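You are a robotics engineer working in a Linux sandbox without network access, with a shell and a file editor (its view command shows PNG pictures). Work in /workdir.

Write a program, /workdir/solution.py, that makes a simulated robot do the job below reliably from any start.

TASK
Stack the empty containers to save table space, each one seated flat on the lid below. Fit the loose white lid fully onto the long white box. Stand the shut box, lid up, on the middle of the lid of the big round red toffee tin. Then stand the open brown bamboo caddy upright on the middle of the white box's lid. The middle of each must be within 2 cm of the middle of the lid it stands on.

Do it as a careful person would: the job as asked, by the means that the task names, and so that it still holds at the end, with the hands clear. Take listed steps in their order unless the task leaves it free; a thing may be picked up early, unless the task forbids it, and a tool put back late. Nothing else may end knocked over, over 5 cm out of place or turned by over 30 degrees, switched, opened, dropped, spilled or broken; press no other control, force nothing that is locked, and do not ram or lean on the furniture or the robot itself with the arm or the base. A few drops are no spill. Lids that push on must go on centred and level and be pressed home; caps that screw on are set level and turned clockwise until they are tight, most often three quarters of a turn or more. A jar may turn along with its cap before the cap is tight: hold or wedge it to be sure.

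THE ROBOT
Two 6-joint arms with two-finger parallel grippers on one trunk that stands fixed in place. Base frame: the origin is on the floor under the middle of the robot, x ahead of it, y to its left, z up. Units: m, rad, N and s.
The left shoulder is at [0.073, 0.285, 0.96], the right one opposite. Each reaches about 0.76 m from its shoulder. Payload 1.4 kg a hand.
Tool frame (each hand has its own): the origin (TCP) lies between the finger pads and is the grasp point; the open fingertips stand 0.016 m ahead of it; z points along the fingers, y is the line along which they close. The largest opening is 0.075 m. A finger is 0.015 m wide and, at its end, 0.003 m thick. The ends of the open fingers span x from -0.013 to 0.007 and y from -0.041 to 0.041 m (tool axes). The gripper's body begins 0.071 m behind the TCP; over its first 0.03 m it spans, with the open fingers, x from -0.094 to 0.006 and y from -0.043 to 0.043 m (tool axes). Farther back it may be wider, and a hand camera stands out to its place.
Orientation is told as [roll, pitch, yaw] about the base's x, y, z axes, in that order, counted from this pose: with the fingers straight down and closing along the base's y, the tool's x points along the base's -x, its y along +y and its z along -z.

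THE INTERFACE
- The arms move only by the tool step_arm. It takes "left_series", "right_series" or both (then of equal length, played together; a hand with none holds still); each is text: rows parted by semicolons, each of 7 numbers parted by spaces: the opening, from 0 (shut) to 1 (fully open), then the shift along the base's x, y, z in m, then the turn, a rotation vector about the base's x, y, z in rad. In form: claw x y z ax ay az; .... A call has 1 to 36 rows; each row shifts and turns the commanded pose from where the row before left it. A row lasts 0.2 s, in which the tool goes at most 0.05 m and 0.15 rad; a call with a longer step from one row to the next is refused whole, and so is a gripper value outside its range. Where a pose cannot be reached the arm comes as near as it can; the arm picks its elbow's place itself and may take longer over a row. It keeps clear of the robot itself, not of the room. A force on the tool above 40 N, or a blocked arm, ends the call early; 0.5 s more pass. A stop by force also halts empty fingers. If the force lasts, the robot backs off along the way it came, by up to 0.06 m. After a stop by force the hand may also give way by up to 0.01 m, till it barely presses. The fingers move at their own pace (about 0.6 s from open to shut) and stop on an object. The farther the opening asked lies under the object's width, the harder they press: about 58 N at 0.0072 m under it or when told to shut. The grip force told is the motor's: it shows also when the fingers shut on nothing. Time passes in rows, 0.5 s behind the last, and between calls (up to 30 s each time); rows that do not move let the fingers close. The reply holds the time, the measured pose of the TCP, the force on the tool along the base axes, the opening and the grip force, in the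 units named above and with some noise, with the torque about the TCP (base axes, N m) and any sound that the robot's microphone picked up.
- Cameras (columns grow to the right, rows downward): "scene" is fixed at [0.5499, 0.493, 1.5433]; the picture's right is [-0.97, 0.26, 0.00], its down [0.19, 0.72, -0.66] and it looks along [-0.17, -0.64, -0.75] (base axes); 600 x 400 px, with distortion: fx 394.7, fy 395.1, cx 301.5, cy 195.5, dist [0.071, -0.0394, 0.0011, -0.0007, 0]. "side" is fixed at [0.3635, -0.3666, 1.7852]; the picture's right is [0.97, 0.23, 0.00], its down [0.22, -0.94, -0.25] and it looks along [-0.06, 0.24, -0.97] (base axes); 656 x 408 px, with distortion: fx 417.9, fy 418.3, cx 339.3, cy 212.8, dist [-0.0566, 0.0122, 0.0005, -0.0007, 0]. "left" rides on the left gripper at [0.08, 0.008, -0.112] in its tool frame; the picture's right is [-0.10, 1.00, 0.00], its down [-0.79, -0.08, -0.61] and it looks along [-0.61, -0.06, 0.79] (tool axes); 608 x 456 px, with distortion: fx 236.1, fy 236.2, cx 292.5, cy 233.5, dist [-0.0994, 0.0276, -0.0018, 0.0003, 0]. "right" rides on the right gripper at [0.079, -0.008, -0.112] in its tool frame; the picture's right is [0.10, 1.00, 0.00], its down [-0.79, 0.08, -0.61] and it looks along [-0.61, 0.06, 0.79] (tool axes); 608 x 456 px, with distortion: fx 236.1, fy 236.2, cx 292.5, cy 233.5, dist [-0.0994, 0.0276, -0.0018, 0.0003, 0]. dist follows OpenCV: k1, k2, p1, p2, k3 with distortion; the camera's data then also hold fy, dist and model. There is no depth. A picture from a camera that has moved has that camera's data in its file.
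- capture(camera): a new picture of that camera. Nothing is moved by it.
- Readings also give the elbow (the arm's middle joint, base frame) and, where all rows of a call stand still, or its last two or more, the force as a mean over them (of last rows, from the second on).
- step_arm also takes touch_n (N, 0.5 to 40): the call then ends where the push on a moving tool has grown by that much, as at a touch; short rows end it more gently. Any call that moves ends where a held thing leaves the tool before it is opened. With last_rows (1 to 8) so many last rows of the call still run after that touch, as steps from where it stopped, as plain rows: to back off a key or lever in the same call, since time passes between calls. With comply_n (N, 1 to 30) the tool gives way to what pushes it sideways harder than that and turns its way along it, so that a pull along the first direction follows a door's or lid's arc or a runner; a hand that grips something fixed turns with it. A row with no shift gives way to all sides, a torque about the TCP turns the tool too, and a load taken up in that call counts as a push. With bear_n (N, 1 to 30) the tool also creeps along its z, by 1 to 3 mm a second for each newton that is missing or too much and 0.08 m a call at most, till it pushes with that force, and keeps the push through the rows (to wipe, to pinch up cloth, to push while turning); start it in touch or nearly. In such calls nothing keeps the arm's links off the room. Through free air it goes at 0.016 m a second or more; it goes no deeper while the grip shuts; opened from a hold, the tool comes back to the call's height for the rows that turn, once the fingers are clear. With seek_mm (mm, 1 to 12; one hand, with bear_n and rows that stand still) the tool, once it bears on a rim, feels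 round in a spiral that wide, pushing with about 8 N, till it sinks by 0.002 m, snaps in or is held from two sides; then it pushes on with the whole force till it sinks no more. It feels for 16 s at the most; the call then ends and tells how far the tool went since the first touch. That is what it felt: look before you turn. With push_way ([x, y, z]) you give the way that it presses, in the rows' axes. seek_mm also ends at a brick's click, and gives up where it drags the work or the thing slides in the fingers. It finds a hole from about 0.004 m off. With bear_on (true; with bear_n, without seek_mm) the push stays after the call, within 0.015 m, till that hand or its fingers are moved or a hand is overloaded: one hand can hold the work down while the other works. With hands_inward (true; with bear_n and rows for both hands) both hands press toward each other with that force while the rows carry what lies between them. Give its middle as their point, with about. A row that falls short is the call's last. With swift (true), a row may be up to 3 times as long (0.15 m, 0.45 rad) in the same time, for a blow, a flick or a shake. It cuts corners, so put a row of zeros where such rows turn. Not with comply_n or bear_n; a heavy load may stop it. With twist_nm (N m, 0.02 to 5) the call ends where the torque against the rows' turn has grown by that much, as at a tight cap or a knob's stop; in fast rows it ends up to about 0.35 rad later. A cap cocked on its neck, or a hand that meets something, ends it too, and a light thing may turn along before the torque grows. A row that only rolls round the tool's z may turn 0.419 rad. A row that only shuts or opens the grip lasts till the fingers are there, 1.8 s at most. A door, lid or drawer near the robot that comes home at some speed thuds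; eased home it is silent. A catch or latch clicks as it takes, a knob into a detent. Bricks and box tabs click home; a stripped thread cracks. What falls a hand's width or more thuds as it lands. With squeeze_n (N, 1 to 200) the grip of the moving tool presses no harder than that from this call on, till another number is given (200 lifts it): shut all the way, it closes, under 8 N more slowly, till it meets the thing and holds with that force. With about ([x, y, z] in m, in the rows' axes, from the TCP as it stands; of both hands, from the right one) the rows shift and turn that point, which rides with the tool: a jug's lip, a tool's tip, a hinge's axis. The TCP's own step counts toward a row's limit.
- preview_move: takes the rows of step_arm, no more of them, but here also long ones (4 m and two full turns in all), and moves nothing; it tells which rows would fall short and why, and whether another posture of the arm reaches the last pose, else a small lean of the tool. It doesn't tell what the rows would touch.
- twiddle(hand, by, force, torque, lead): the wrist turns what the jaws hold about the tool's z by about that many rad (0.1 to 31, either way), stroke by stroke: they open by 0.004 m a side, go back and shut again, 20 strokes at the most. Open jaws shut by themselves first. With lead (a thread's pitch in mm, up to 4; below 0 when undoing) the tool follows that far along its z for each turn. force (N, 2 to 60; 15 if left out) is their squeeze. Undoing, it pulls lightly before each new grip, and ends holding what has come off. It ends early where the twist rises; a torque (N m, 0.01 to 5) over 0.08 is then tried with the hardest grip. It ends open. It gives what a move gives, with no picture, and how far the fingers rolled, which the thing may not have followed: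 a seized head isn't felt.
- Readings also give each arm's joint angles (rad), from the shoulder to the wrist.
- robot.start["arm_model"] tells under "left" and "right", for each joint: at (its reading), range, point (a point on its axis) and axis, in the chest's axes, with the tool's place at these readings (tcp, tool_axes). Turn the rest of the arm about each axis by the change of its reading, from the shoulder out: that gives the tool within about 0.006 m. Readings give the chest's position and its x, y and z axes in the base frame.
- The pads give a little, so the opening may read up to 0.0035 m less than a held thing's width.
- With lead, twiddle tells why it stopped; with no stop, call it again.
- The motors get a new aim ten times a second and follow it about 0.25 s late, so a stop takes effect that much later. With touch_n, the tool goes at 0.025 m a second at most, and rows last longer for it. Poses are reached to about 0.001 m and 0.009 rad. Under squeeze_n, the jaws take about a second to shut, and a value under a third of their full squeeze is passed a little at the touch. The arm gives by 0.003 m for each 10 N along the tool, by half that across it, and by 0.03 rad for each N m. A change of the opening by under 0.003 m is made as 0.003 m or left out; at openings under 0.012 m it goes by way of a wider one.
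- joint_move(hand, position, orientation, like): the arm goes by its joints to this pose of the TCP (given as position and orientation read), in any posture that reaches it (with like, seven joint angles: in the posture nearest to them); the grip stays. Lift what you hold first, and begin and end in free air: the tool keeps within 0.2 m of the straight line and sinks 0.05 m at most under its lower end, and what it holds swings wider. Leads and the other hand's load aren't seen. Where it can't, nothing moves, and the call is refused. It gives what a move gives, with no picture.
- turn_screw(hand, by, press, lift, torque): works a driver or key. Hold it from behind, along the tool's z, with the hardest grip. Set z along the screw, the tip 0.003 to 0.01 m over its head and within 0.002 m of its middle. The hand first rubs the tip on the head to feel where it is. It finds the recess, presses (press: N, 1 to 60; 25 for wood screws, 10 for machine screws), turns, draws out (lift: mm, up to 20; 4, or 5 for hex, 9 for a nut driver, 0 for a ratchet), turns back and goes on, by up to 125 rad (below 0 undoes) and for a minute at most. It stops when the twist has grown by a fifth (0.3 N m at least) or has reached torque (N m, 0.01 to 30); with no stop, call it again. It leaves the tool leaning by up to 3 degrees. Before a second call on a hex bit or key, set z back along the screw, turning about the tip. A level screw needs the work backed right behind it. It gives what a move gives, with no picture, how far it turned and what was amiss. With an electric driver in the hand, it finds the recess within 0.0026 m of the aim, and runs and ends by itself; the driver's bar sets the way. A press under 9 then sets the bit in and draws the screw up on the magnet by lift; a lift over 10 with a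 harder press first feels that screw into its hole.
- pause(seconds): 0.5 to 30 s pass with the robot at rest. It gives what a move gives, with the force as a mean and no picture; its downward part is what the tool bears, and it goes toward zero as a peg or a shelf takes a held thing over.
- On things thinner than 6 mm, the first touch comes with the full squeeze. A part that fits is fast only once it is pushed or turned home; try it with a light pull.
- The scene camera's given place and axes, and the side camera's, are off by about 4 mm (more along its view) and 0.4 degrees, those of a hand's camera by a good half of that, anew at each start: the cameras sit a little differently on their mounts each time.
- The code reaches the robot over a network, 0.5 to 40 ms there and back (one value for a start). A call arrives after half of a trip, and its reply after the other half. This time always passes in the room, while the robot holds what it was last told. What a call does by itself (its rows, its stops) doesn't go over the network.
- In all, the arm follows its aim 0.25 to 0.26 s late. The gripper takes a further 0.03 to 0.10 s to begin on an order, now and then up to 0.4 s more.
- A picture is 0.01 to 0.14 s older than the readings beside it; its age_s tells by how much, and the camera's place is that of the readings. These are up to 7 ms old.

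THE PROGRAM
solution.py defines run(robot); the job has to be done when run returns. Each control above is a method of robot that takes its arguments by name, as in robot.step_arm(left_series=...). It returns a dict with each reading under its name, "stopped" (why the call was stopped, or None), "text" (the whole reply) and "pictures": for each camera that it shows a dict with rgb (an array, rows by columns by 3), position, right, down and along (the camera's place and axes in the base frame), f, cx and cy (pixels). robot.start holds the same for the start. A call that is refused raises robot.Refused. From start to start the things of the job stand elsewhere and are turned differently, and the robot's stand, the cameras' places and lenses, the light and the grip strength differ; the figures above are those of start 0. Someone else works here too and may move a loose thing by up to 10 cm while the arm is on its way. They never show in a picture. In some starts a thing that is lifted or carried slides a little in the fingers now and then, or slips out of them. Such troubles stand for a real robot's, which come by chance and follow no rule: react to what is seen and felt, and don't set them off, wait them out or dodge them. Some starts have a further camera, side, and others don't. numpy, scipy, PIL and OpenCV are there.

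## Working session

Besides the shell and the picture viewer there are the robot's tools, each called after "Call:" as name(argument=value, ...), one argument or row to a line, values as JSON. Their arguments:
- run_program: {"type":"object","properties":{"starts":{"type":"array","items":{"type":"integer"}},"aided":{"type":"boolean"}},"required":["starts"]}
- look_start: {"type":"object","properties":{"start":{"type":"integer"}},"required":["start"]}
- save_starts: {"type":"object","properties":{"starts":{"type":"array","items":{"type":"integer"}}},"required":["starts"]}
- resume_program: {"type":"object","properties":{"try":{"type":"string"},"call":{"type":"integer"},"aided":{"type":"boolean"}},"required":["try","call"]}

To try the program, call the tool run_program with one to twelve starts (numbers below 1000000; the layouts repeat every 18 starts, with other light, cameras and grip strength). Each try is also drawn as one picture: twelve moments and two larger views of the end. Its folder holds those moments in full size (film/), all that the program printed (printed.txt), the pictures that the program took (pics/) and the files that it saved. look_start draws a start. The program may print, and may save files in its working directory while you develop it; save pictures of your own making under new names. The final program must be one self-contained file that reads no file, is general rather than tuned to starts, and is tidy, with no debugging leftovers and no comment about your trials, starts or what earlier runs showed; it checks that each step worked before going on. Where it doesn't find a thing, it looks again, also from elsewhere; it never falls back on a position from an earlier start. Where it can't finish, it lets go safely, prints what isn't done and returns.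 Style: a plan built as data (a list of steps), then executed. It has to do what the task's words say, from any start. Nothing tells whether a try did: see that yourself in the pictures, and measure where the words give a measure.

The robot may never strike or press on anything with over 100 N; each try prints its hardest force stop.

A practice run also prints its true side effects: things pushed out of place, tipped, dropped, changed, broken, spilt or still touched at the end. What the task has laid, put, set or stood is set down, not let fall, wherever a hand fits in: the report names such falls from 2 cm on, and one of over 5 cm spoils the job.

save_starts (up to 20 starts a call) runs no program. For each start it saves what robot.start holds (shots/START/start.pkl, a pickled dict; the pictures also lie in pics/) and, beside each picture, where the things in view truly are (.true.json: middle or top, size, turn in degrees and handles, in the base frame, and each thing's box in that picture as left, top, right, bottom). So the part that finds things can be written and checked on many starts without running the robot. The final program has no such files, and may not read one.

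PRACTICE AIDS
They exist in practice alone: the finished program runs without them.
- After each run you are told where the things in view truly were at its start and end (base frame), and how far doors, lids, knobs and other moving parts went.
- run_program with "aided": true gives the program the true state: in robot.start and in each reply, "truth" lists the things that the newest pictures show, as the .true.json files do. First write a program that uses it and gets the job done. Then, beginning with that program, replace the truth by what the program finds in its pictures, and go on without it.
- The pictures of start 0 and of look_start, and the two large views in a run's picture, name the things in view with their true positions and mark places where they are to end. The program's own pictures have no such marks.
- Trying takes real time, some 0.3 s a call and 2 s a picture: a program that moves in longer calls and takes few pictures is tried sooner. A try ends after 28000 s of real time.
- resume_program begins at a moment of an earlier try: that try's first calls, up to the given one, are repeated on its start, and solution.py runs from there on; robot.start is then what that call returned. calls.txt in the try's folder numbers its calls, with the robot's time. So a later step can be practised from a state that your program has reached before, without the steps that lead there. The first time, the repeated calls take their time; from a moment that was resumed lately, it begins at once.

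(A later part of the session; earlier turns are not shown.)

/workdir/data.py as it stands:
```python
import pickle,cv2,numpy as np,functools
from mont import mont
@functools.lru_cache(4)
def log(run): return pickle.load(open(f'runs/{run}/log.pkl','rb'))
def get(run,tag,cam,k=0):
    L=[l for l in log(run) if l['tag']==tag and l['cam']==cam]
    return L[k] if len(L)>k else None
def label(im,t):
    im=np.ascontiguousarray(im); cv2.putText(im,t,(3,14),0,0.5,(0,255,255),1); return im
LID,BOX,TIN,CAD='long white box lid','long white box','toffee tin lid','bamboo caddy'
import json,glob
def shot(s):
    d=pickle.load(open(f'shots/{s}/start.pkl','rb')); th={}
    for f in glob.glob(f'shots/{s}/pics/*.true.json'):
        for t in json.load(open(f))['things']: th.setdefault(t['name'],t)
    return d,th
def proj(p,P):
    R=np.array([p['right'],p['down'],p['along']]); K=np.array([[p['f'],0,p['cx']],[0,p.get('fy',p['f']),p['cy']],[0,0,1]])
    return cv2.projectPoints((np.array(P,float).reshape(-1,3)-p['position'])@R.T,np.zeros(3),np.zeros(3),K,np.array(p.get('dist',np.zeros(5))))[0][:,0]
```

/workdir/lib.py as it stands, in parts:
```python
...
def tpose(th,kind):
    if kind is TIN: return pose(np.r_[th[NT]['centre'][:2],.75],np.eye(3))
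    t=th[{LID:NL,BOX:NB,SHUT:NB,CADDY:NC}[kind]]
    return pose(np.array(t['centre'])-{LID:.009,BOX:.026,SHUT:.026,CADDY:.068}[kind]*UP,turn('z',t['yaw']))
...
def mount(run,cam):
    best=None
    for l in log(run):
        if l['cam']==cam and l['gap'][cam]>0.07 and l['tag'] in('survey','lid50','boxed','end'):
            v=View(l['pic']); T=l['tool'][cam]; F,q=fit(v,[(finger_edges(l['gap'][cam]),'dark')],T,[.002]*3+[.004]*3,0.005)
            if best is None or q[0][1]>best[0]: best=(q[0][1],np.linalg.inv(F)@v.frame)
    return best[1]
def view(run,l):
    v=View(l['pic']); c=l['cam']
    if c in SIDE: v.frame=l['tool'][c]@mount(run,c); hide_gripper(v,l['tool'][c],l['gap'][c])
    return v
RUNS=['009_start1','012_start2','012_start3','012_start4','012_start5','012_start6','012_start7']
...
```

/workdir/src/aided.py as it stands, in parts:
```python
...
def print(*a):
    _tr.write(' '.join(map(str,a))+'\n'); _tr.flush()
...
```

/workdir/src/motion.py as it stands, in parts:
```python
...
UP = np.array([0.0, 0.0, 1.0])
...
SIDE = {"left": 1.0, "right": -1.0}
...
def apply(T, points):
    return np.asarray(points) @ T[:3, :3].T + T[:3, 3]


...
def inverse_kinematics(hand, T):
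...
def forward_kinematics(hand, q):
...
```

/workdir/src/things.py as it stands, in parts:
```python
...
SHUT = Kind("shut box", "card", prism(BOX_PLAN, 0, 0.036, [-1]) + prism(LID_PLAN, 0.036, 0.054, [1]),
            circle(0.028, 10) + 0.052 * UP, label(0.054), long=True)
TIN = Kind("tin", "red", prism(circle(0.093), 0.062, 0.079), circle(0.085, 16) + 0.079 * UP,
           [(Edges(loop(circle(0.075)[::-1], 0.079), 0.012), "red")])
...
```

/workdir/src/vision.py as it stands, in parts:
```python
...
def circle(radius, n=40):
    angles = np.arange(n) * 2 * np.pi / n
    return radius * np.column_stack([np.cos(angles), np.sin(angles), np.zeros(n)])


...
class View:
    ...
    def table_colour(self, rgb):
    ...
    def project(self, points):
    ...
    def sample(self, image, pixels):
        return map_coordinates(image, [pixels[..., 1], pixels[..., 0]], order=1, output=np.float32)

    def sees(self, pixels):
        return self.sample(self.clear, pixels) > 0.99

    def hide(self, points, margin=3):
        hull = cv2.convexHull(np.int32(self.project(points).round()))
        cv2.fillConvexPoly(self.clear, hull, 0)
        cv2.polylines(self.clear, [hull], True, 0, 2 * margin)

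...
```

```bash
cd /workdir && for r in 016_start2 016_start5; do echo == $r; grep -v '    mv\| survey \|  grip [lr].* 0.075 gap\|match lid' runs/$r/trace.txt | cut -c1-175 | head -64 | tail -n +2; done
```

```text
== 016_start2
  5.5 PLAN lid right lean 0 y0.000 [ 371.8 -231.4  751.2] y90.3 t0.0 -> [ 448.2 -398.8  845.2] y90.0 t0.0 margins 0.83 [0.35, 0.35]
 12.8   #4 right locate lid g1.00 [ 357.  -235.2  749.8] y85.6 t2.1 d [-14.9  -3.8  -1.3] TRUE [ 370. -230.  759.] y-90 t0
 14.9   #5 right locate lid g1.00 [ 360.1 -237.8  748.6] y85.3 t3.6 d [ 3.2 -2.5 -1.2] TRUE [ 370. -230.  759.] y-90 t0
 17.7   #6 right locate lid g0.97 [ 363.2 -238.1  748.3] y85.3 t3.3 d [ 3.1 -0.3 -0.3] TRUE [ 370. -230.  759.] y-90 t0
 18.8   #7 right locate lid g1.00 [ 362.5 -237.3  748.7] y85.2 t4.1 d [-0.7  0.7  0.4] TRUE [ 370. -230.  759.] y-90 t0
 19.9   #8 right locate lid g1.00 [ 362.3 -237.1  748.8] y85.2 t4.2 d [-0.3  0.2  0.1] TRUE [ 370. -230.  759.] y-90 t0
 21.6   #9 right locate lid g0.98 [ 362.7 -236.4  748.8] y85.4 t3.9 d [0.5 0.8 0. ] TRUE [ 370. -230.  759.] y-90 t0
 28.9   grip right 0 gap 0.0645
 30.6   hold lid [ 1.1  0.1 18.9] [ 0.3 -0.3 -0.1] gap 0.0645
 36.5   hold lid [ 1.4 -0.1 17.2] [ 0.6  0.7 -0.2] gap 0.0645
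 36.5   #11 right locate box g0.75 [ 438.6 -403.6  743.5] y84.9 t2.1 d [-9.6 -4.8 -6.8] TRUE [ 447. -397.  776.] y-90 t0
 39.0   hold lid [ 1.1 -0.1 17.8] [1.  0.6 0.2] gap 0.0645
 39.0   #12 right match box g0.52 [ 439.6 -395.6  744.2] y85.5 t2.9 d [1.  7.9 0.8] TRUE [ 447. -397.  776.] y-90 t0
 39.9   hold lid [ 1.1 -0.3 17.8] [1.6 0.5 0.3] gap 0.0645
 39.9   #13 right match box g0.57 [ 439.8 -394.1  744.8] y85.8 t2.9 d [0.2 1.5 0.6] TRUE [ 447. -397.  776.] y-90 t0
 54.7   lower True z 802.5
 54.7   hold lid [ 1.7 -0.2 16. ] [ 0.6  0.2 -0. ] gap 0.0658
 54.7 HOOK True depth vs first look 9.0
 61.5   #15 right locate shut box g0.94 [ 443.1 -390.3  751.4] y86.0 t2.9 d [-4.3  1.   0.9] TRUE [ 452. -390.  776.] y-89 t0
 61.5 PLAN shut box right lean 0 y0.000 [ 443.1 -390.3  751.4] y86.0 t0.0 -> [ 443.1 -390.3  751.4] y86.0 t0.0 margins 0.44 [0.44]
 66.3   grip right 0.0 gap 0.0
 67.6   #16 right locate shut box g0.88 [ 441.8 -387.5  751.6] y86.4 t1.0 d [-1.3  2.7  0.2] TRUE [ 452. -390.  776.] y-89 t0
 69.8   #17 right locate shut box g0.88 [ 444.5 -390.9  750. ] y86.3 t0.7 d [ 2.7 -3.3 -1.6] TRUE [ 452. -390.  776.] y-89 t0
 72.7   #18 right locate shut box g0.82 [ 444.4 -393.9  749.9] y86.1 t2.3 d [-0.1 -3.  -0.1] TRUE [ 452. -390.  776.] y-89 t0
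 73.9   #19 right locate shut box g0.80 [ 446.1 -393.3  750.8] y86.1 t1.0 d [1.8 0.5 0.9] TRUE [ 452. -390.  776.] y-89 t0
 75.0   #20 right locate shut box g0.81 [ 445.4 -392.3  750.9] y86.1 t2.4 d [-0.8  1.   0.1] TRUE [ 452. -390.  776.] y-89 t0
 82.5   lower True z 817.7
 83.4     shift -0.005 [ 449.8 -395.7  817.3] f [-6.1  2.   6.4]
 84.3 !! ['heard: snap'] None
 84.3     shift -0.005 [ 449.7 -396.4  816.2] f [-4.3  0.9  7.6]
 85.3     shift 0.010 [ 450.  -395.6  816.8] f [-6.7  1.4  2.5]
 87.2 PLAN shut box right lean 25 y0.000 [ 445.4 -392.3  750.9] y-93.9 t0.0 -> [553.  -50.5 864.8] y29.8 t0.0 margins 0.59 [0.16, 0.26]
 96.6   #21 right locate shut box g0.98 [ 450.9 -385.   746.9] y-92.9 t2.3 d [ 5.6  7.3 -4.1] TRUE [ 453. -391.  776.] y-89 t0
 98.8   #22 right locate shut box g0.98 [ 453.8 -388.4  747.3] y86.9 t2.3 d [ 2.8 -3.4  0.4] TRUE [ 453. -391.  776.] y-89 t0
101.4   #23 right locate shut box g0.97 [ 455.2 -389.5  747.9] y-93.1 t2.4 d [ 1.4 -1.1  0.6] TRUE [ 453. -391.  776.] y-89 t0
102.4   #24 right locate shut box g0.97 [ 455.6 -389.4  747.8] y86.8 t2.4 d [ 0.4  0.1 -0.1] TRUE [ 453. -391.  776.] y-89 t0
103.4   #25 right locate shut box g0.98 [ 456.3 -387.4  748.6] y87.1 t2.3 d [0.7 2.  0.8] TRUE [ 453. -391.  776.] y-89 t0
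111.6   grip right 0 gap 0.0649
113.4   #26 right match shut box g0.78 [ 462.2 -386.5  771.5] y-92.7 t2.5 d [-0.5 -1.7 -0.9] TRUE [ 458. -388.  799.] y-89 t0
113.4   hold shut box [11.9 -0.5 25.4] [ 0.5 25.1 -0.1] gap 0.0649
124.7   #27 right match shut box g0.72 [552.9 -51.5 866.8] y29.8 t0.3 d [-0.1  0.   0. ] TRUE [555. -47. 897.] y33 t5
124.7   hold shut box [12.  -0.4 25.4] [ 0.5 25.2 -0.3] gap 0.0649
127.6   #28 left locate shut box g0.00 [564.6 -47.3 869.1] y32.8 t0.6 d [11.7  4.2  2.3] TRUE [555. -47. 897.] y33 t5
127.6 LETGO <run_path>.Setback: the shut box is not where it was
150.4   lower True z 775.5
169.4 SURVEY True {'tin': '[553.  -50.5 750.8] y-0.2 t0.0', 'shut box': '[ 448.5 -403.1  749. ] y90.8 t0.1', 'caddy': '[400.9 165.9 747. ] y3.0 t0.1'}
169.4 PLAN shut box right lean 25 y0.000 [ 448.5 -403.1  749. ] y-89.2 t0.0 -> [553.  -50.5 864.8] y29.8 t0.0 margins 0.71 [0.16, 0.26]
180.0   #33 right locate shut box g0.95 [ 450.9 -383.   746.9] y87.0 t2.4 d [ 2.4 20.1 -2.2] TRUE [ 452. -388.  776.] y-89 t0
182.0   #34 right locate shut box g0.98 [ 452.8 -385.2  747.8] y86.8 t2.4 d [ 1.9 -2.2  0.9] TRUE [ 452. -388.  776.] y-89 t0
184.6   #35 right locate shut box g0.95 [ 454.1 -386.6  747.7] y-93.2 t2.4 d [ 1.4 -1.4 -0.1] TRUE [ 452. -388.  776.] y-89 t0
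185.5   #36 right locate shut box g0.96 [ 454.1 -386.8  748.2] y-93.2 t2.4 d [ 0.  -0.2  0.6] TRUE [ 452. -388.  776.] y-89 t0
186.7   #37 right locate shut box g0.96 [ 455. -386.  748.] y-93.1 t2.4 d [ 0.8  0.8 -0.3] TRUE [ 452. -388.  776.] y-89 t0
195.1   grip right 0 gap 0.0647
196.8   #38 right match shut box g0.73 [ 452.8 -388.2  766.3] y-93.3 t2.4 d [-0.1 -2.7 -0. ] TRUE [ 450. -388.  794.] y-89 t1
196.8   hold shut box [12.3 -0.7 24.6] [ 0.7 24.6 -0.2] gap 0.0647
207.2   #39 right match shut box g0.62 [554.5 -50.8 868.5] y29.6 t0.8 d [-0.3 -0.2  0.3] TRUE [557. -47. 898.] y33 t4
207.2   hold shut box [12.4 -0.7 24.2] [ 0.6 24.7 -0.2] gap 0.0647
209.8   #40 left locate shut box g0.77 [559.3 -32.8 859.8] y30.8 t1.7 d [ 4.8 18.  -8.7] TRUE [557. -47. 898.] y33 t4
209.8   #40 left locate tin g0.81 [553.5 -33.7 731.8] y1.4 t1.8 d [  0.4  16.7 -19. ] TRUE [550. -50. 820.] y-90 t0
214.1   #41 right match shut box g0.64 [549.3 -54.4 840.5] y30.0 t0.3 d [-0.  -0.3  0.4] TRUE [552. -49. 870.] y33 t5
214.1   hold shut box [12.4 -0.9 23.8] [ 0.9 24.6 -0.1] gap 0.0647
214.1   #42 left locate shut box g0.00 [552.5 -53.8 842.5] y30.0 t0.3 d [3.2 0.6 2. ] TRUE [552. -49. 870.] y33 t5
214.1 LETGO <run_path>.Setback: the shut box is not where it was
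== 016_start5
  5.3 PLAN lid right lean 0 y0.000 [ 373.6 -174.5  752. ] y90.4 t0.0 -> [ 497.9 -350.4  846.6] y90.0 t0.0 margins 0.94 [0.43, 0.47]
 12.7   #4 right locate lid g0.99 [ 377.  -178.5  755.6] y88.8 t1.3 d [ 3.4 -4.   3.7] TRUE [ 370. -180.  759.] y-90 t0
 14.6   #5 right locate lid g1.00 [ 373.7 -178.2  753.6] y88.4 t2.5 d [-3.3  0.3 -2.1] TRUE [ 370. -180.  759.] y-90 t0
 17.3   #6 right locate lid g1.00 [ 371.  -175.9  753.6] y88.9 t3.2 d [-2.6  2.3  0.1] TRUE [ 370. -180.  759.] y-90 t0
 18.2   #7 right locate lid g1.00 [ 371.4 -175.3  754.7] y88.7 t3.6 d [0.4 0.6 1.1] TRUE [ 370. -180.  759.] y-90 t0
 19.2   #8 right locate lid g0.99 [ 371.7 -175.5  755.2] y88.6 t3.7 d [ 0.3 -0.2  0.5] TRUE [ 370. -180.  759.] y-90 t0
 24.1   grip right 0 gap 0.0641
 25.8   hold lid [-0.5 -0.  20. ] [ 0.3 -0.9 -0.1] gap 0.0641
 31.6   hold lid [-0.3 -0.3 19.3] [ 1.  -0.2 -0.3] gap 0.0641
 31.6   #10 right locate box g0.76 [ 496.  -365.7  757.2] y89.2 t1.6 d [ -1.9 -15.4   5.6] TRUE [ 494. -354.  776.] y-90 t0
 34.2   hold lid [-0.4 -0.1 19.2] [ 0.5 -0.4 -0.2] gap 0.0641
 34.2   #11 right match box g0.48 [ 495.  -362.3  756.7] y88.2 t2.4 d [-1.   3.4 -0.5] TRUE [ 494. -354.  776.] y-90 t0
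 50.8   lower True z 809.9
 50.8   hold lid [-0.2  0.  17.9] [ 0.  -1.2 -0.1] gap 0.0655
 50.8 HOOK True depth vs first look 17.2
 56.6   #13 right locate shut box g0.93 [ 508.4 -362.1  757.6] y87.4 t3.7 d [ 3.7 -3.8  1.5] TRUE [ 504. -354.  776.] y-91 t0
 56.6 PLAN shut box right lean 0 y0.000 [ 508.4 -362.1  757.6] y87.4 t0.0 -> [ 508.4 -362.1  757.6] y87.4 t0.0 margins 0.49 [0.49]
 61.3   grip right 0.0 gap 0.0
 62.5   #14 right locate shut box g0.95 [ 508.5 -367.1  757.1] y87.2 t2.6 d [ 0.1 -5.  -0.4] TRUE [ 504. -354.  776.] y-91 t0
 64.6   #15 right locate shut box g0.87 [ 508.2 -361.8  757.1] y87.5 t3.2 d [-0.3  5.3 -0.1] TRUE [ 504. -354.  776.] y-91 t0
 67.3   #16 right locate shut box g0.80 [ 507.3 -359.5  757. ] y87.4 t3.7 d [-0.9  2.4 -0.1] TRUE [ 504. -354.  776.] y-91 t0
 68.4   #17 right locate shut box g0.82 [ 506.6 -359.3  757.7] y87.5 t3.2 d [-0.7  0.1  0.7] TRUE [ 504. -354.  776.] y-91 t0
 76.4   lower True z 823.6
 77.3 !! ['heard: snap'] None
 77.3     shift -0.005 [ 506.9 -355.2  822.2] f [-2.2  0.5  3.9]
 78.1     shift 0.005 [ 506.7 -355.3  822.7] f [-3.8  0.1  2.6]
 80.0 PLAN shut box right lean 30 y0.000 [ 506.6 -359.3  757.7] y-92.5 t0.0 -> [554.9   6.3 864.4] y29.1 t0.0 margins 0.47 [0.09, 0.2]
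 89.4   #18 right locate shut box g0.98 [ 514.5 -360.1  755.4] y-92.0 t3.2 d [ 7.9 -0.8 -2.3] TRUE [ 504. -354.  776.] y-91 t0
 91.5   #19 right locate shut box g0.98 [ 512.3 -360.9  755.1] y87.4 t3.9 d [-2.2 -0.8 -0.3] TRUE [ 504. -354.  776.] y-91 t0
 94.1   #20 right locate shut box g0.94 [ 510.7 -360.3  753.6] y-92.6 t4.1 d [-1.6  0.6 -1.5] TRUE [ 504. -354.  776.] y-91 t0
101.3   grip right 0 gap 0.0647
104.4   #21 right match shut box g0.77 [ 507.6 -354.3  774. ] y-92.5 t4.5 d [-3.1  5.3  0.5] TRUE [ 503. -354.  795.] y-91 t0
104.4   hold shut box [15.1 -0.3 21.1] [ 0.4 29.5  0. ] gap 0.0647
117.4 LETGO <run_path>.Setback: the right hand is held up
130.9 !! ['heard: thud, thud'] None
130.9 SURVEY False {'tin': '[554.7   6.6 750.5] y-1.0 t0.2', 'caddy': '[532.9 223.3 748.5] y1.2 t0.1'}
137.7 SURVEY True {'tin': '[554.7   6.6 750.5] y-1.0 t0.2', 'shut box': '[641.2  37.8 751.6] y94.9 t0.2', 'caddy': '[532.9 223.3 748.5] y1.2 t0.1'}
148.2 PLAN shut box left lean 45 y0.000 [641.2  37.8 751.6] y-85.1 t0.0 -> [554.8   6.3 864.5] y-31.0 t0.0 margins -0.39 [0.79, 0.88]
152.3   #30 left locate shut box g0.00 [643.8  38.2 752.8] y-84.4 t0.4 d [2.6 0.5 1.2] TRUE [  18. -283.   60.] y-46 t105
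152.3 LETGO <run_path>.Setback: the shut box is not where it was
182.2 SURVEY True {'tin': '[554.8   6.6 750.5] y-0.5 t0.2', 'shut box': '[660.4  62.9 751.9] y94.9 t1.6', 'caddy': '[533.  223.1 748.7] y2.5 t0.0'}
182.2 PLAN shut box left lean 45 y0.000 [660.4  62.9 751.9] y-85.1 t0.0 -> [554.9   6.3 864.5] y-30.5 t0.0 margins -0.54 [0.79, 0.88]
190.3   #35 left locate shut box g0.00 [662.9  60.4 752.4] y-82.1 t0.4 d [ 2.5 -2.5  0.4] TRUE [  18. -283.   60.] y-45 t105
190.3 LETGO <run_path>.Setback: the shut box is not where it was
221.5 END cpu 24 calls 142
```

```bash
cd /workdir && awk '$1>=101 && $1<=131' runs/016_start5/trace.txt | grep -v survey | cut -c1-150; python vv.py 016_start2 4 340 28 28m 28:0 28:0m 42 42m 42:0 42:0m
```

```text
101.3   grip right 0 gap 0.0647
103.1     mv r c77 [ 500.  -357.   788.3] err [ -6.6  -1.  -11.6] f [ 0.8 -1.9 -2.6] 
104.4     mv r c78 [ 506.2 -355.6  799.9] err [-0.4  0.4  0. ] f [ 0.1 -0.3 -3.2] 
104.4   #21 right match shut box g0.77 [ 507.6 -354.3  774. ] y-92.5 t4.5 d [-3.1  5.3  0.5] TRUE [ 503. -354.  795.] y-91 t0
104.4   hold shut box [15.1 -0.3 21.1] [ 0.4 29.5  0. ] gap 0.0647
107.0     mv r c80 [ 507.  -356.3  890.5] err [ 0.8 -0.7  0.2] f [-4.7 -1.  -3.4] 
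114.9     mv r c81 [559.8   8.1 895.8] err [2.6 0.3 5.6] f [-0.8 -0.6  0.5] 
115.7     mv r c82 [553.6   6.  873.2] err [ -3.6  -1.8 -17. ] f [11.1  7.4 -0.6] 
116.7     mv r c83 [558.6   9.8 895.3] err [1.4 2.  5.1] f [10.9  6.1  0.6] 
117.4     mv r c84 [558.7   7.8 897.9] err [1.5 0.  7.7] f [8.6 5.9 1.2] 
117.4 LETGO <run_path>.Setback: the right hand is held up
119.7     mv l c86 [ 299.5  299.6 1020.9] err [0. 0. 0.] f [ 2.6 -0.6  1.7] 
122.7     mv r c88 [553.7   6.  935.2] err [-0.   1.2 10. ] f [3.1 1.2 0.8] 
123.5     mv r c89 [552.5   3.6 921.1] err [-1.2 -1.2 -4.1] f [ 2.1  2.3 -0.9] 
124.2     mv r c90 [552.2   6.8 927.5] err [-1.5  2.   2.3] f [-4.3 -2.9  1.2] 
124.9     mv r c91 [553.7   4.  925.8] err [-0.  -0.8  0.6] f [-2.3 -2.7 -0.1] 
125.7     mv l c92 [ 299.8  300.7 1019.9] err [-0.2  0.7 -0.1] f [ 0.8 -1.9  0. ] 
125.7   grip left 0.075 gap 0.075
129.6     mv r c93 [ 302.8 -298.7 1025.1] err [2.8 1.3 5.1] f [3.  0.5 0.2] 
130.9 !! ['heard: thud, thud'] None
130.9   grip right 0.075 gap 0.0748
130.9 SURVEY False {'tin': '[554.7   6.6 750.5] y-1.0 t0.2', 'caddy': '[532.9 223.3 748.5] y1.2 t0.1'}
```

View /workdir/view/a.png

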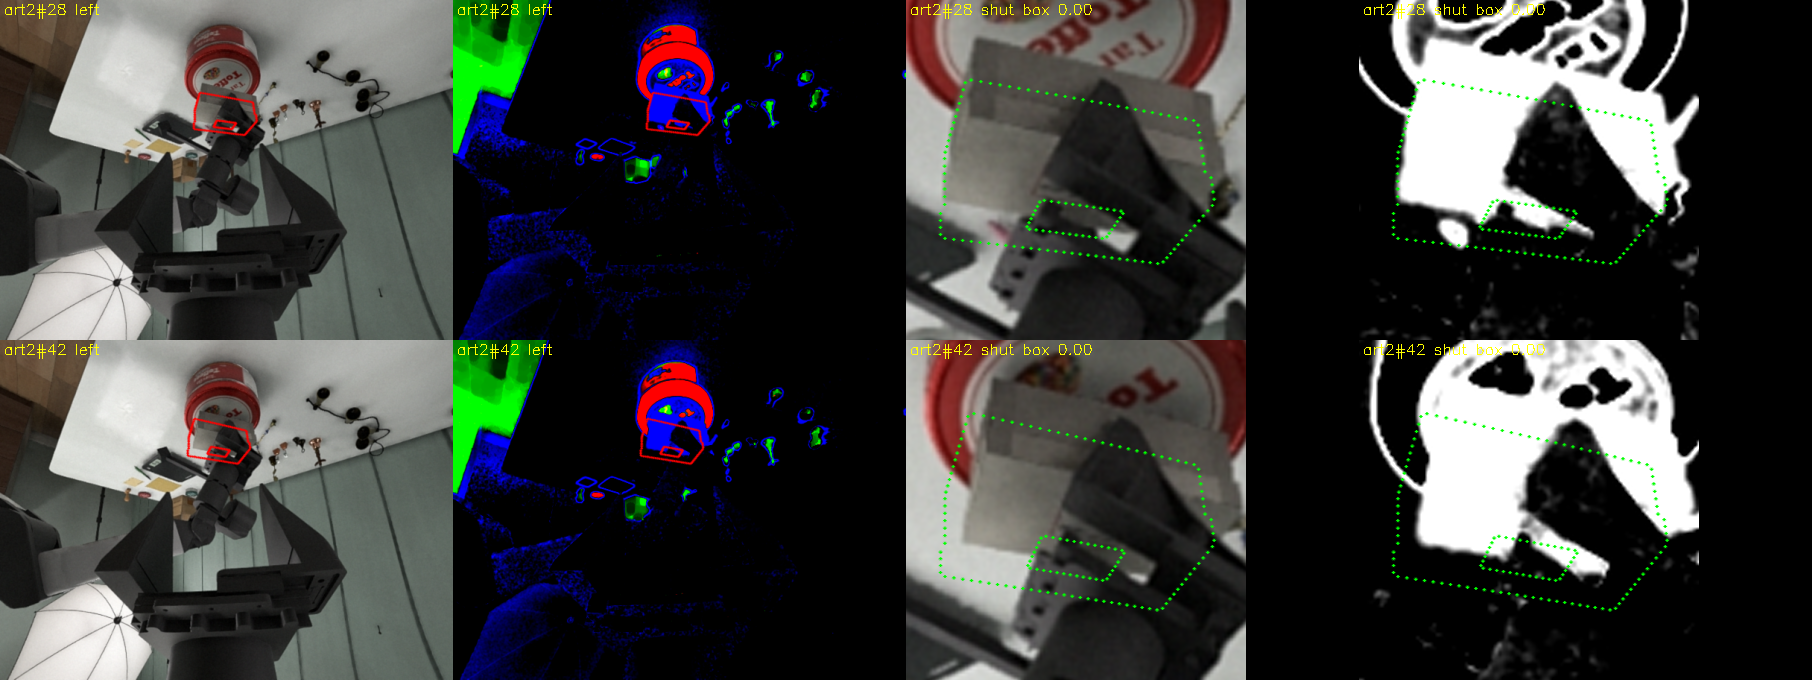

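```bash
cd /workdir && awk '$1>=94 && $1<=102' runs/016_start5/trace.txt | grep mv | cut -c1-150; awk '$1>=73 && $1<=83' runs/016_start2/trace.txt | grep mv | cut -c1-150;  awk '$1>=103 && $1<=125' runs/016_start2/trace.txt | grep mv | cut -c1-150
cat > c3.py <<'E'
from lib import *
D=pickle.load(open('view/D.pkl','rb'))
def tview(run,l):
    v=view(run,l); c=l['cam']
    if c in SIDE: v.frame=forward_kinematics(c,inverse_kinematics(c,l['tool'][c])[0]+D[run,c])@mount(run,c)
    return v
np.set_printoptions(precision=2)
ims=[]
for run in RUNS:
  if run[-1] in '25': continue
  for tag,cam in (('boxleft','right'),('boxed','right'),('boxed','scene'),('boxed','side')):
    l=get(run,tag,cam)
    if not l: continue
    v=tview(run,l); rgb=cv2.GaussianBlur(l['pic']['rgb'].astype(np.float32),(0,0),.8)+3; rgb/=v.table_colour(rgb)
    warm=np.log(rgb[...,0]/rgb[...,2]); light=rgb.mean(2); ruddy=np.log(rgb[...,0]/rgb[...,1])
    B=tpose(l['all'],SHUT); T=tpose(l['all'],TIN)
    top=v.project(apply(B,[[x,y,.054] for x in(-.05,-.04,.04,.05) for y in(-.02,0,.02)]))
    e=apply(inv(B),v.eye); side=v.project(apply(B,[[np.sign(e[0])*.065,y,z] for y in(-.02,0,.02) for z in(.012,.025)]))
    v.hide(apply(B,SHUT.corners),3); lab=v.project(apply(T,np.vstack([circle(r)+.079*UP for r in(.05,.06,.07)]))); lab=lab[v.sees(lab)]; lab=lab[v.sample(ruddy,lab)<=np.percentile(v.sample(ruddy,lab),50)]
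    print(run[-1],tag,cam,*[(n,np.array([np.median(v.sample(m,p)) for m in(warm,light)])) for n,p in(('top',top),('end',side),('label',lab))])
E
python c3.py | sed 's/array//g'
```

```text
 94.1     mv r c71 [ 506.3 -358.2  837.9] err [-1.5 -0.5  0.9] f [-0.9  1.4  1.8] 
 96.5     mv r c73 [ 504.  -355.9  803.2] err [-2.1  0.9 -3.2] f [ 0.  -0.4  0.4] 
 98.0     mv r c74 [ 504.1 -357.8  783.3] err [-2.  -1.  -3.1] f [ 1.7 -0.4  2.5] 
 98.7     mv r c75 [ 506.2 -356.4  780. ] err [ 0.1  0.4 -1.4] f [ 1.3 -0.5  1.7] 
 73.9     mv r c57 [ 445.7 -394.1  836.2] err [-2.2  0.3 -1.7] f [-6.4  1.4  0.9] 
 75.0     mv r c59 [ 448.4 -394.7  837.5] err [ 1.1 -0.4 -1.3] f [ 4.8 -1.  -2.5] 
 76.5     mv r c61 [ 449.1 -394.4  828.7] err [ 0.6 -0.2  1.9] f [-4.6  1.1  0.7] 
 77.5     mv r c62 [ 450.2 -394.8  825.7] err [ 1.1 -0.4 -0. ] f [0.5 0.3 2.7] T
 78.5     mv r c63 [ 450.2 -393.6  821.7] err [ 1.1  0.8 -1. ] f [ 1.4 -0.2  3. ] T
 80.2     mv r c64 [ 449.4 -397.1  819.8] err [ 0.3 -2.7  0.1] f [ 6.  -1.3 -0.9] T
 81.3     mv r c65 [ 449.  -395.6  817.9] err [-0.1 -1.2  1.2] f [-1.6 -0.4  1.3] T
 82.5     mv r c66 [ 449.4 -395.7  817.7] err [ 0.3 -1.3  4. ] f [-0.1 -0.5  4. ] T
103.4     mv r c80 [ 456.1 -391.4  829.1] err [-0.2  1.3 -0.6] f [-1.  -1.8 -3.1] 
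105.6     mv r c82 [ 457.5 -390.4  801.4] err [ 0.7  0.3 -0.1] f [-4.1  0.   1.4] 
107.1     mv r c83 [ 456.7 -391.   780.4] err [-0.1 -0.3 -1.1] f [-1.1  0.6  1.3] 
108.0     mv r c84 [ 454.7 -390.7  775. ] err [-2.1  0.  -1.5] f [-1.7 -1.1  2. ] 
108.8     mv r c85 [ 456.4 -390.3  775.7] err [-0.4  0.4 -0.8] f [ 7.  -0.4 -2. ] 
113.4     mv r c87 [ 462.8 -387.7  799.5] err [ 3.3 -0.1 -1.6] f [-0.8 -1.6 -2.2] 
116.0     mv r c89 [ 465.4 -388.1  896.1] err [ 2.6 -0.4  3.3] f [-0.8 -0.3 -1.5] 
116.9     mv r c90 [ 463.7 -389.   895.2] err [ 0.9 -1.3  2.4] f [1.  0.3 1.1] 
124.7     mv r c91 [553.  -51.4 894.8] err [ 0.1 -1.1  2. ] f [-7.8 -3.9 -1.5] 
1 boxleft right ('top', ([0.06, 0.79], dtype=float32)) ('end', ([0.15, 0.46], dtype=float32)) ('label', ([0.04, 0.95], dtype=float32))
1 boxed right ('top', ([0.06, 0.82], dtype=float32)) ('end', ([0.13, 0.38], dtype=float32)) ('label', ([0.04, 0.74], dtype=float32))
1 boxed scene ('top', ([0.07, 0.92], dtype=float32)) ('end', ([0.12, 0.47], dtype=float32)) ('label', ([0.04, 0.84], dtype=float32))
1 boxed side ('top', ([0.07, 0.89], dtype=float32)) ('end', ([0.15, 0.82], dtype=float32)) ('label', ([0.05, 0.8 ], dtype=float32))
3 boxleft right ('top', ([0.07, 0.8 ], dtype=float32)) ('end', ([0.13, 0.49], dtype=float32)) ('label', ([0.02, 0.9 ], dtype=float32))
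3 boxed right ('top', ([0.07, 0.91], dtype=float32)) ('end', ([0.12, 0.51], dtype=float32)) ('label', ([0.07, 0.78], dtype=float32))
3 boxed scene ('top', ([0.07, 0.99], dtype=float32)) ('end', ([0.1 , 0.78], dtype=float32)) ('label', ([0.04, 0.89], dtype=float32))
3 boxed side ('top', ([0.08, 0.98], dtype=float32)) ('end', ([0.14, 0.78], dtype=float32)) ('label', ([0.07, 0.82], dtype=float32))
4 boxleft right ('top', ([0.07, 0.88], dtype=float32)) ('end', ([0., 0.], dtype=float32)) ('label', ([0.07, 0.6 ], dtype=float32))
4 boxed right ('top', ([0.07, 0.79], dtype=float32)) ('end', ([0.13, 0.38], dtype=float32)) ('label', ([0.17, 0.64], dtype=float32))
4 boxed scene ('top', ([0.07, 0.81], dtype=float32)) ('end', ([0.21, 0.55], dtype=float32)) ('label', ([0.04, 0.82], dtype=float32))
4 boxed side ('top', ([0.07, 0.87], dtype=float32)) ('end', ([0.07, 0.84], dtype=float32)) ('label', ([0.05, 0.77], dtype=float32))
6 boxleft right ('top', ([0.07, 0.78], dtype=float32)) ('end', ([0.12, 0.56], dtype=float32)) ('label', ([0.03, 0.82], dtype=float32))
6 boxed right ('top', ([0.07, 0.96], dtype=float32)) ('end', ([0.1 , 0.58], dtype=float32)) ('label', ([0.05, 0.82], dtype=float32))
6 boxed scene ('top', ([0.07, 1.  ], dtype=float32)) ('end', ([0.2, 0.4], dtype=float32)) ('label', ([0.05, 0.85], dtype=float32))
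6 boxed side ('top', ([0.07, 0.94], dtype=float32)) ('end', ([0.1 , 0.83], dtype=float32)) ('label', ([0.05, 1.03], dtype=float32))
7 boxleft right ('top', ([0.06, 0.88], dtype=float32)) ('end', ([0.14, 0.67], dtype=float32)) ('label', ([0.06, 0.71], dtype=float32))
7 boxed right ('top', ([0.07, 0.78], dtype=float32)) ('end', ([0.14, 0.47], dtype=float32)) ('label', ([0.05, 0.75], dtype=float32))
7 boxed scene ('top', ([0.07, 0.74], dtype=float32)) ('end', ([0.1 , 0.33], dtype=float32)) ('label', ([0.08, 0.48], dtype=float32))
7 boxed side ('top', ([0.07, 0.87], dtype=float32)) ('end', ([0.45, 0.62], dtype=float32)) ('label', ([0.04, 0.84], dtype=float32))
```

```bash
cd /workdir && ls runs/016_start5 && sed -n '73,84p' runs/016_start5/calls.txt | cut -c1-260
```

```text
calls.txt
film
film.png
pics
printed.txt
solution.py
trace.txt
views.pkl
73 96.5 s step_arm
74 98.0 s step_arm
75 98.7 s step_arm
76 101.3 s step_arm
77 103.1 s step_arm
78 104.4 s step_arm
79 104.4 s capture
80 107.0 s step_arm
81 114.9 s step_arm
82 115.7 s step_arm
83 116.7 s step_arm
84 117.4 s step_arm
```

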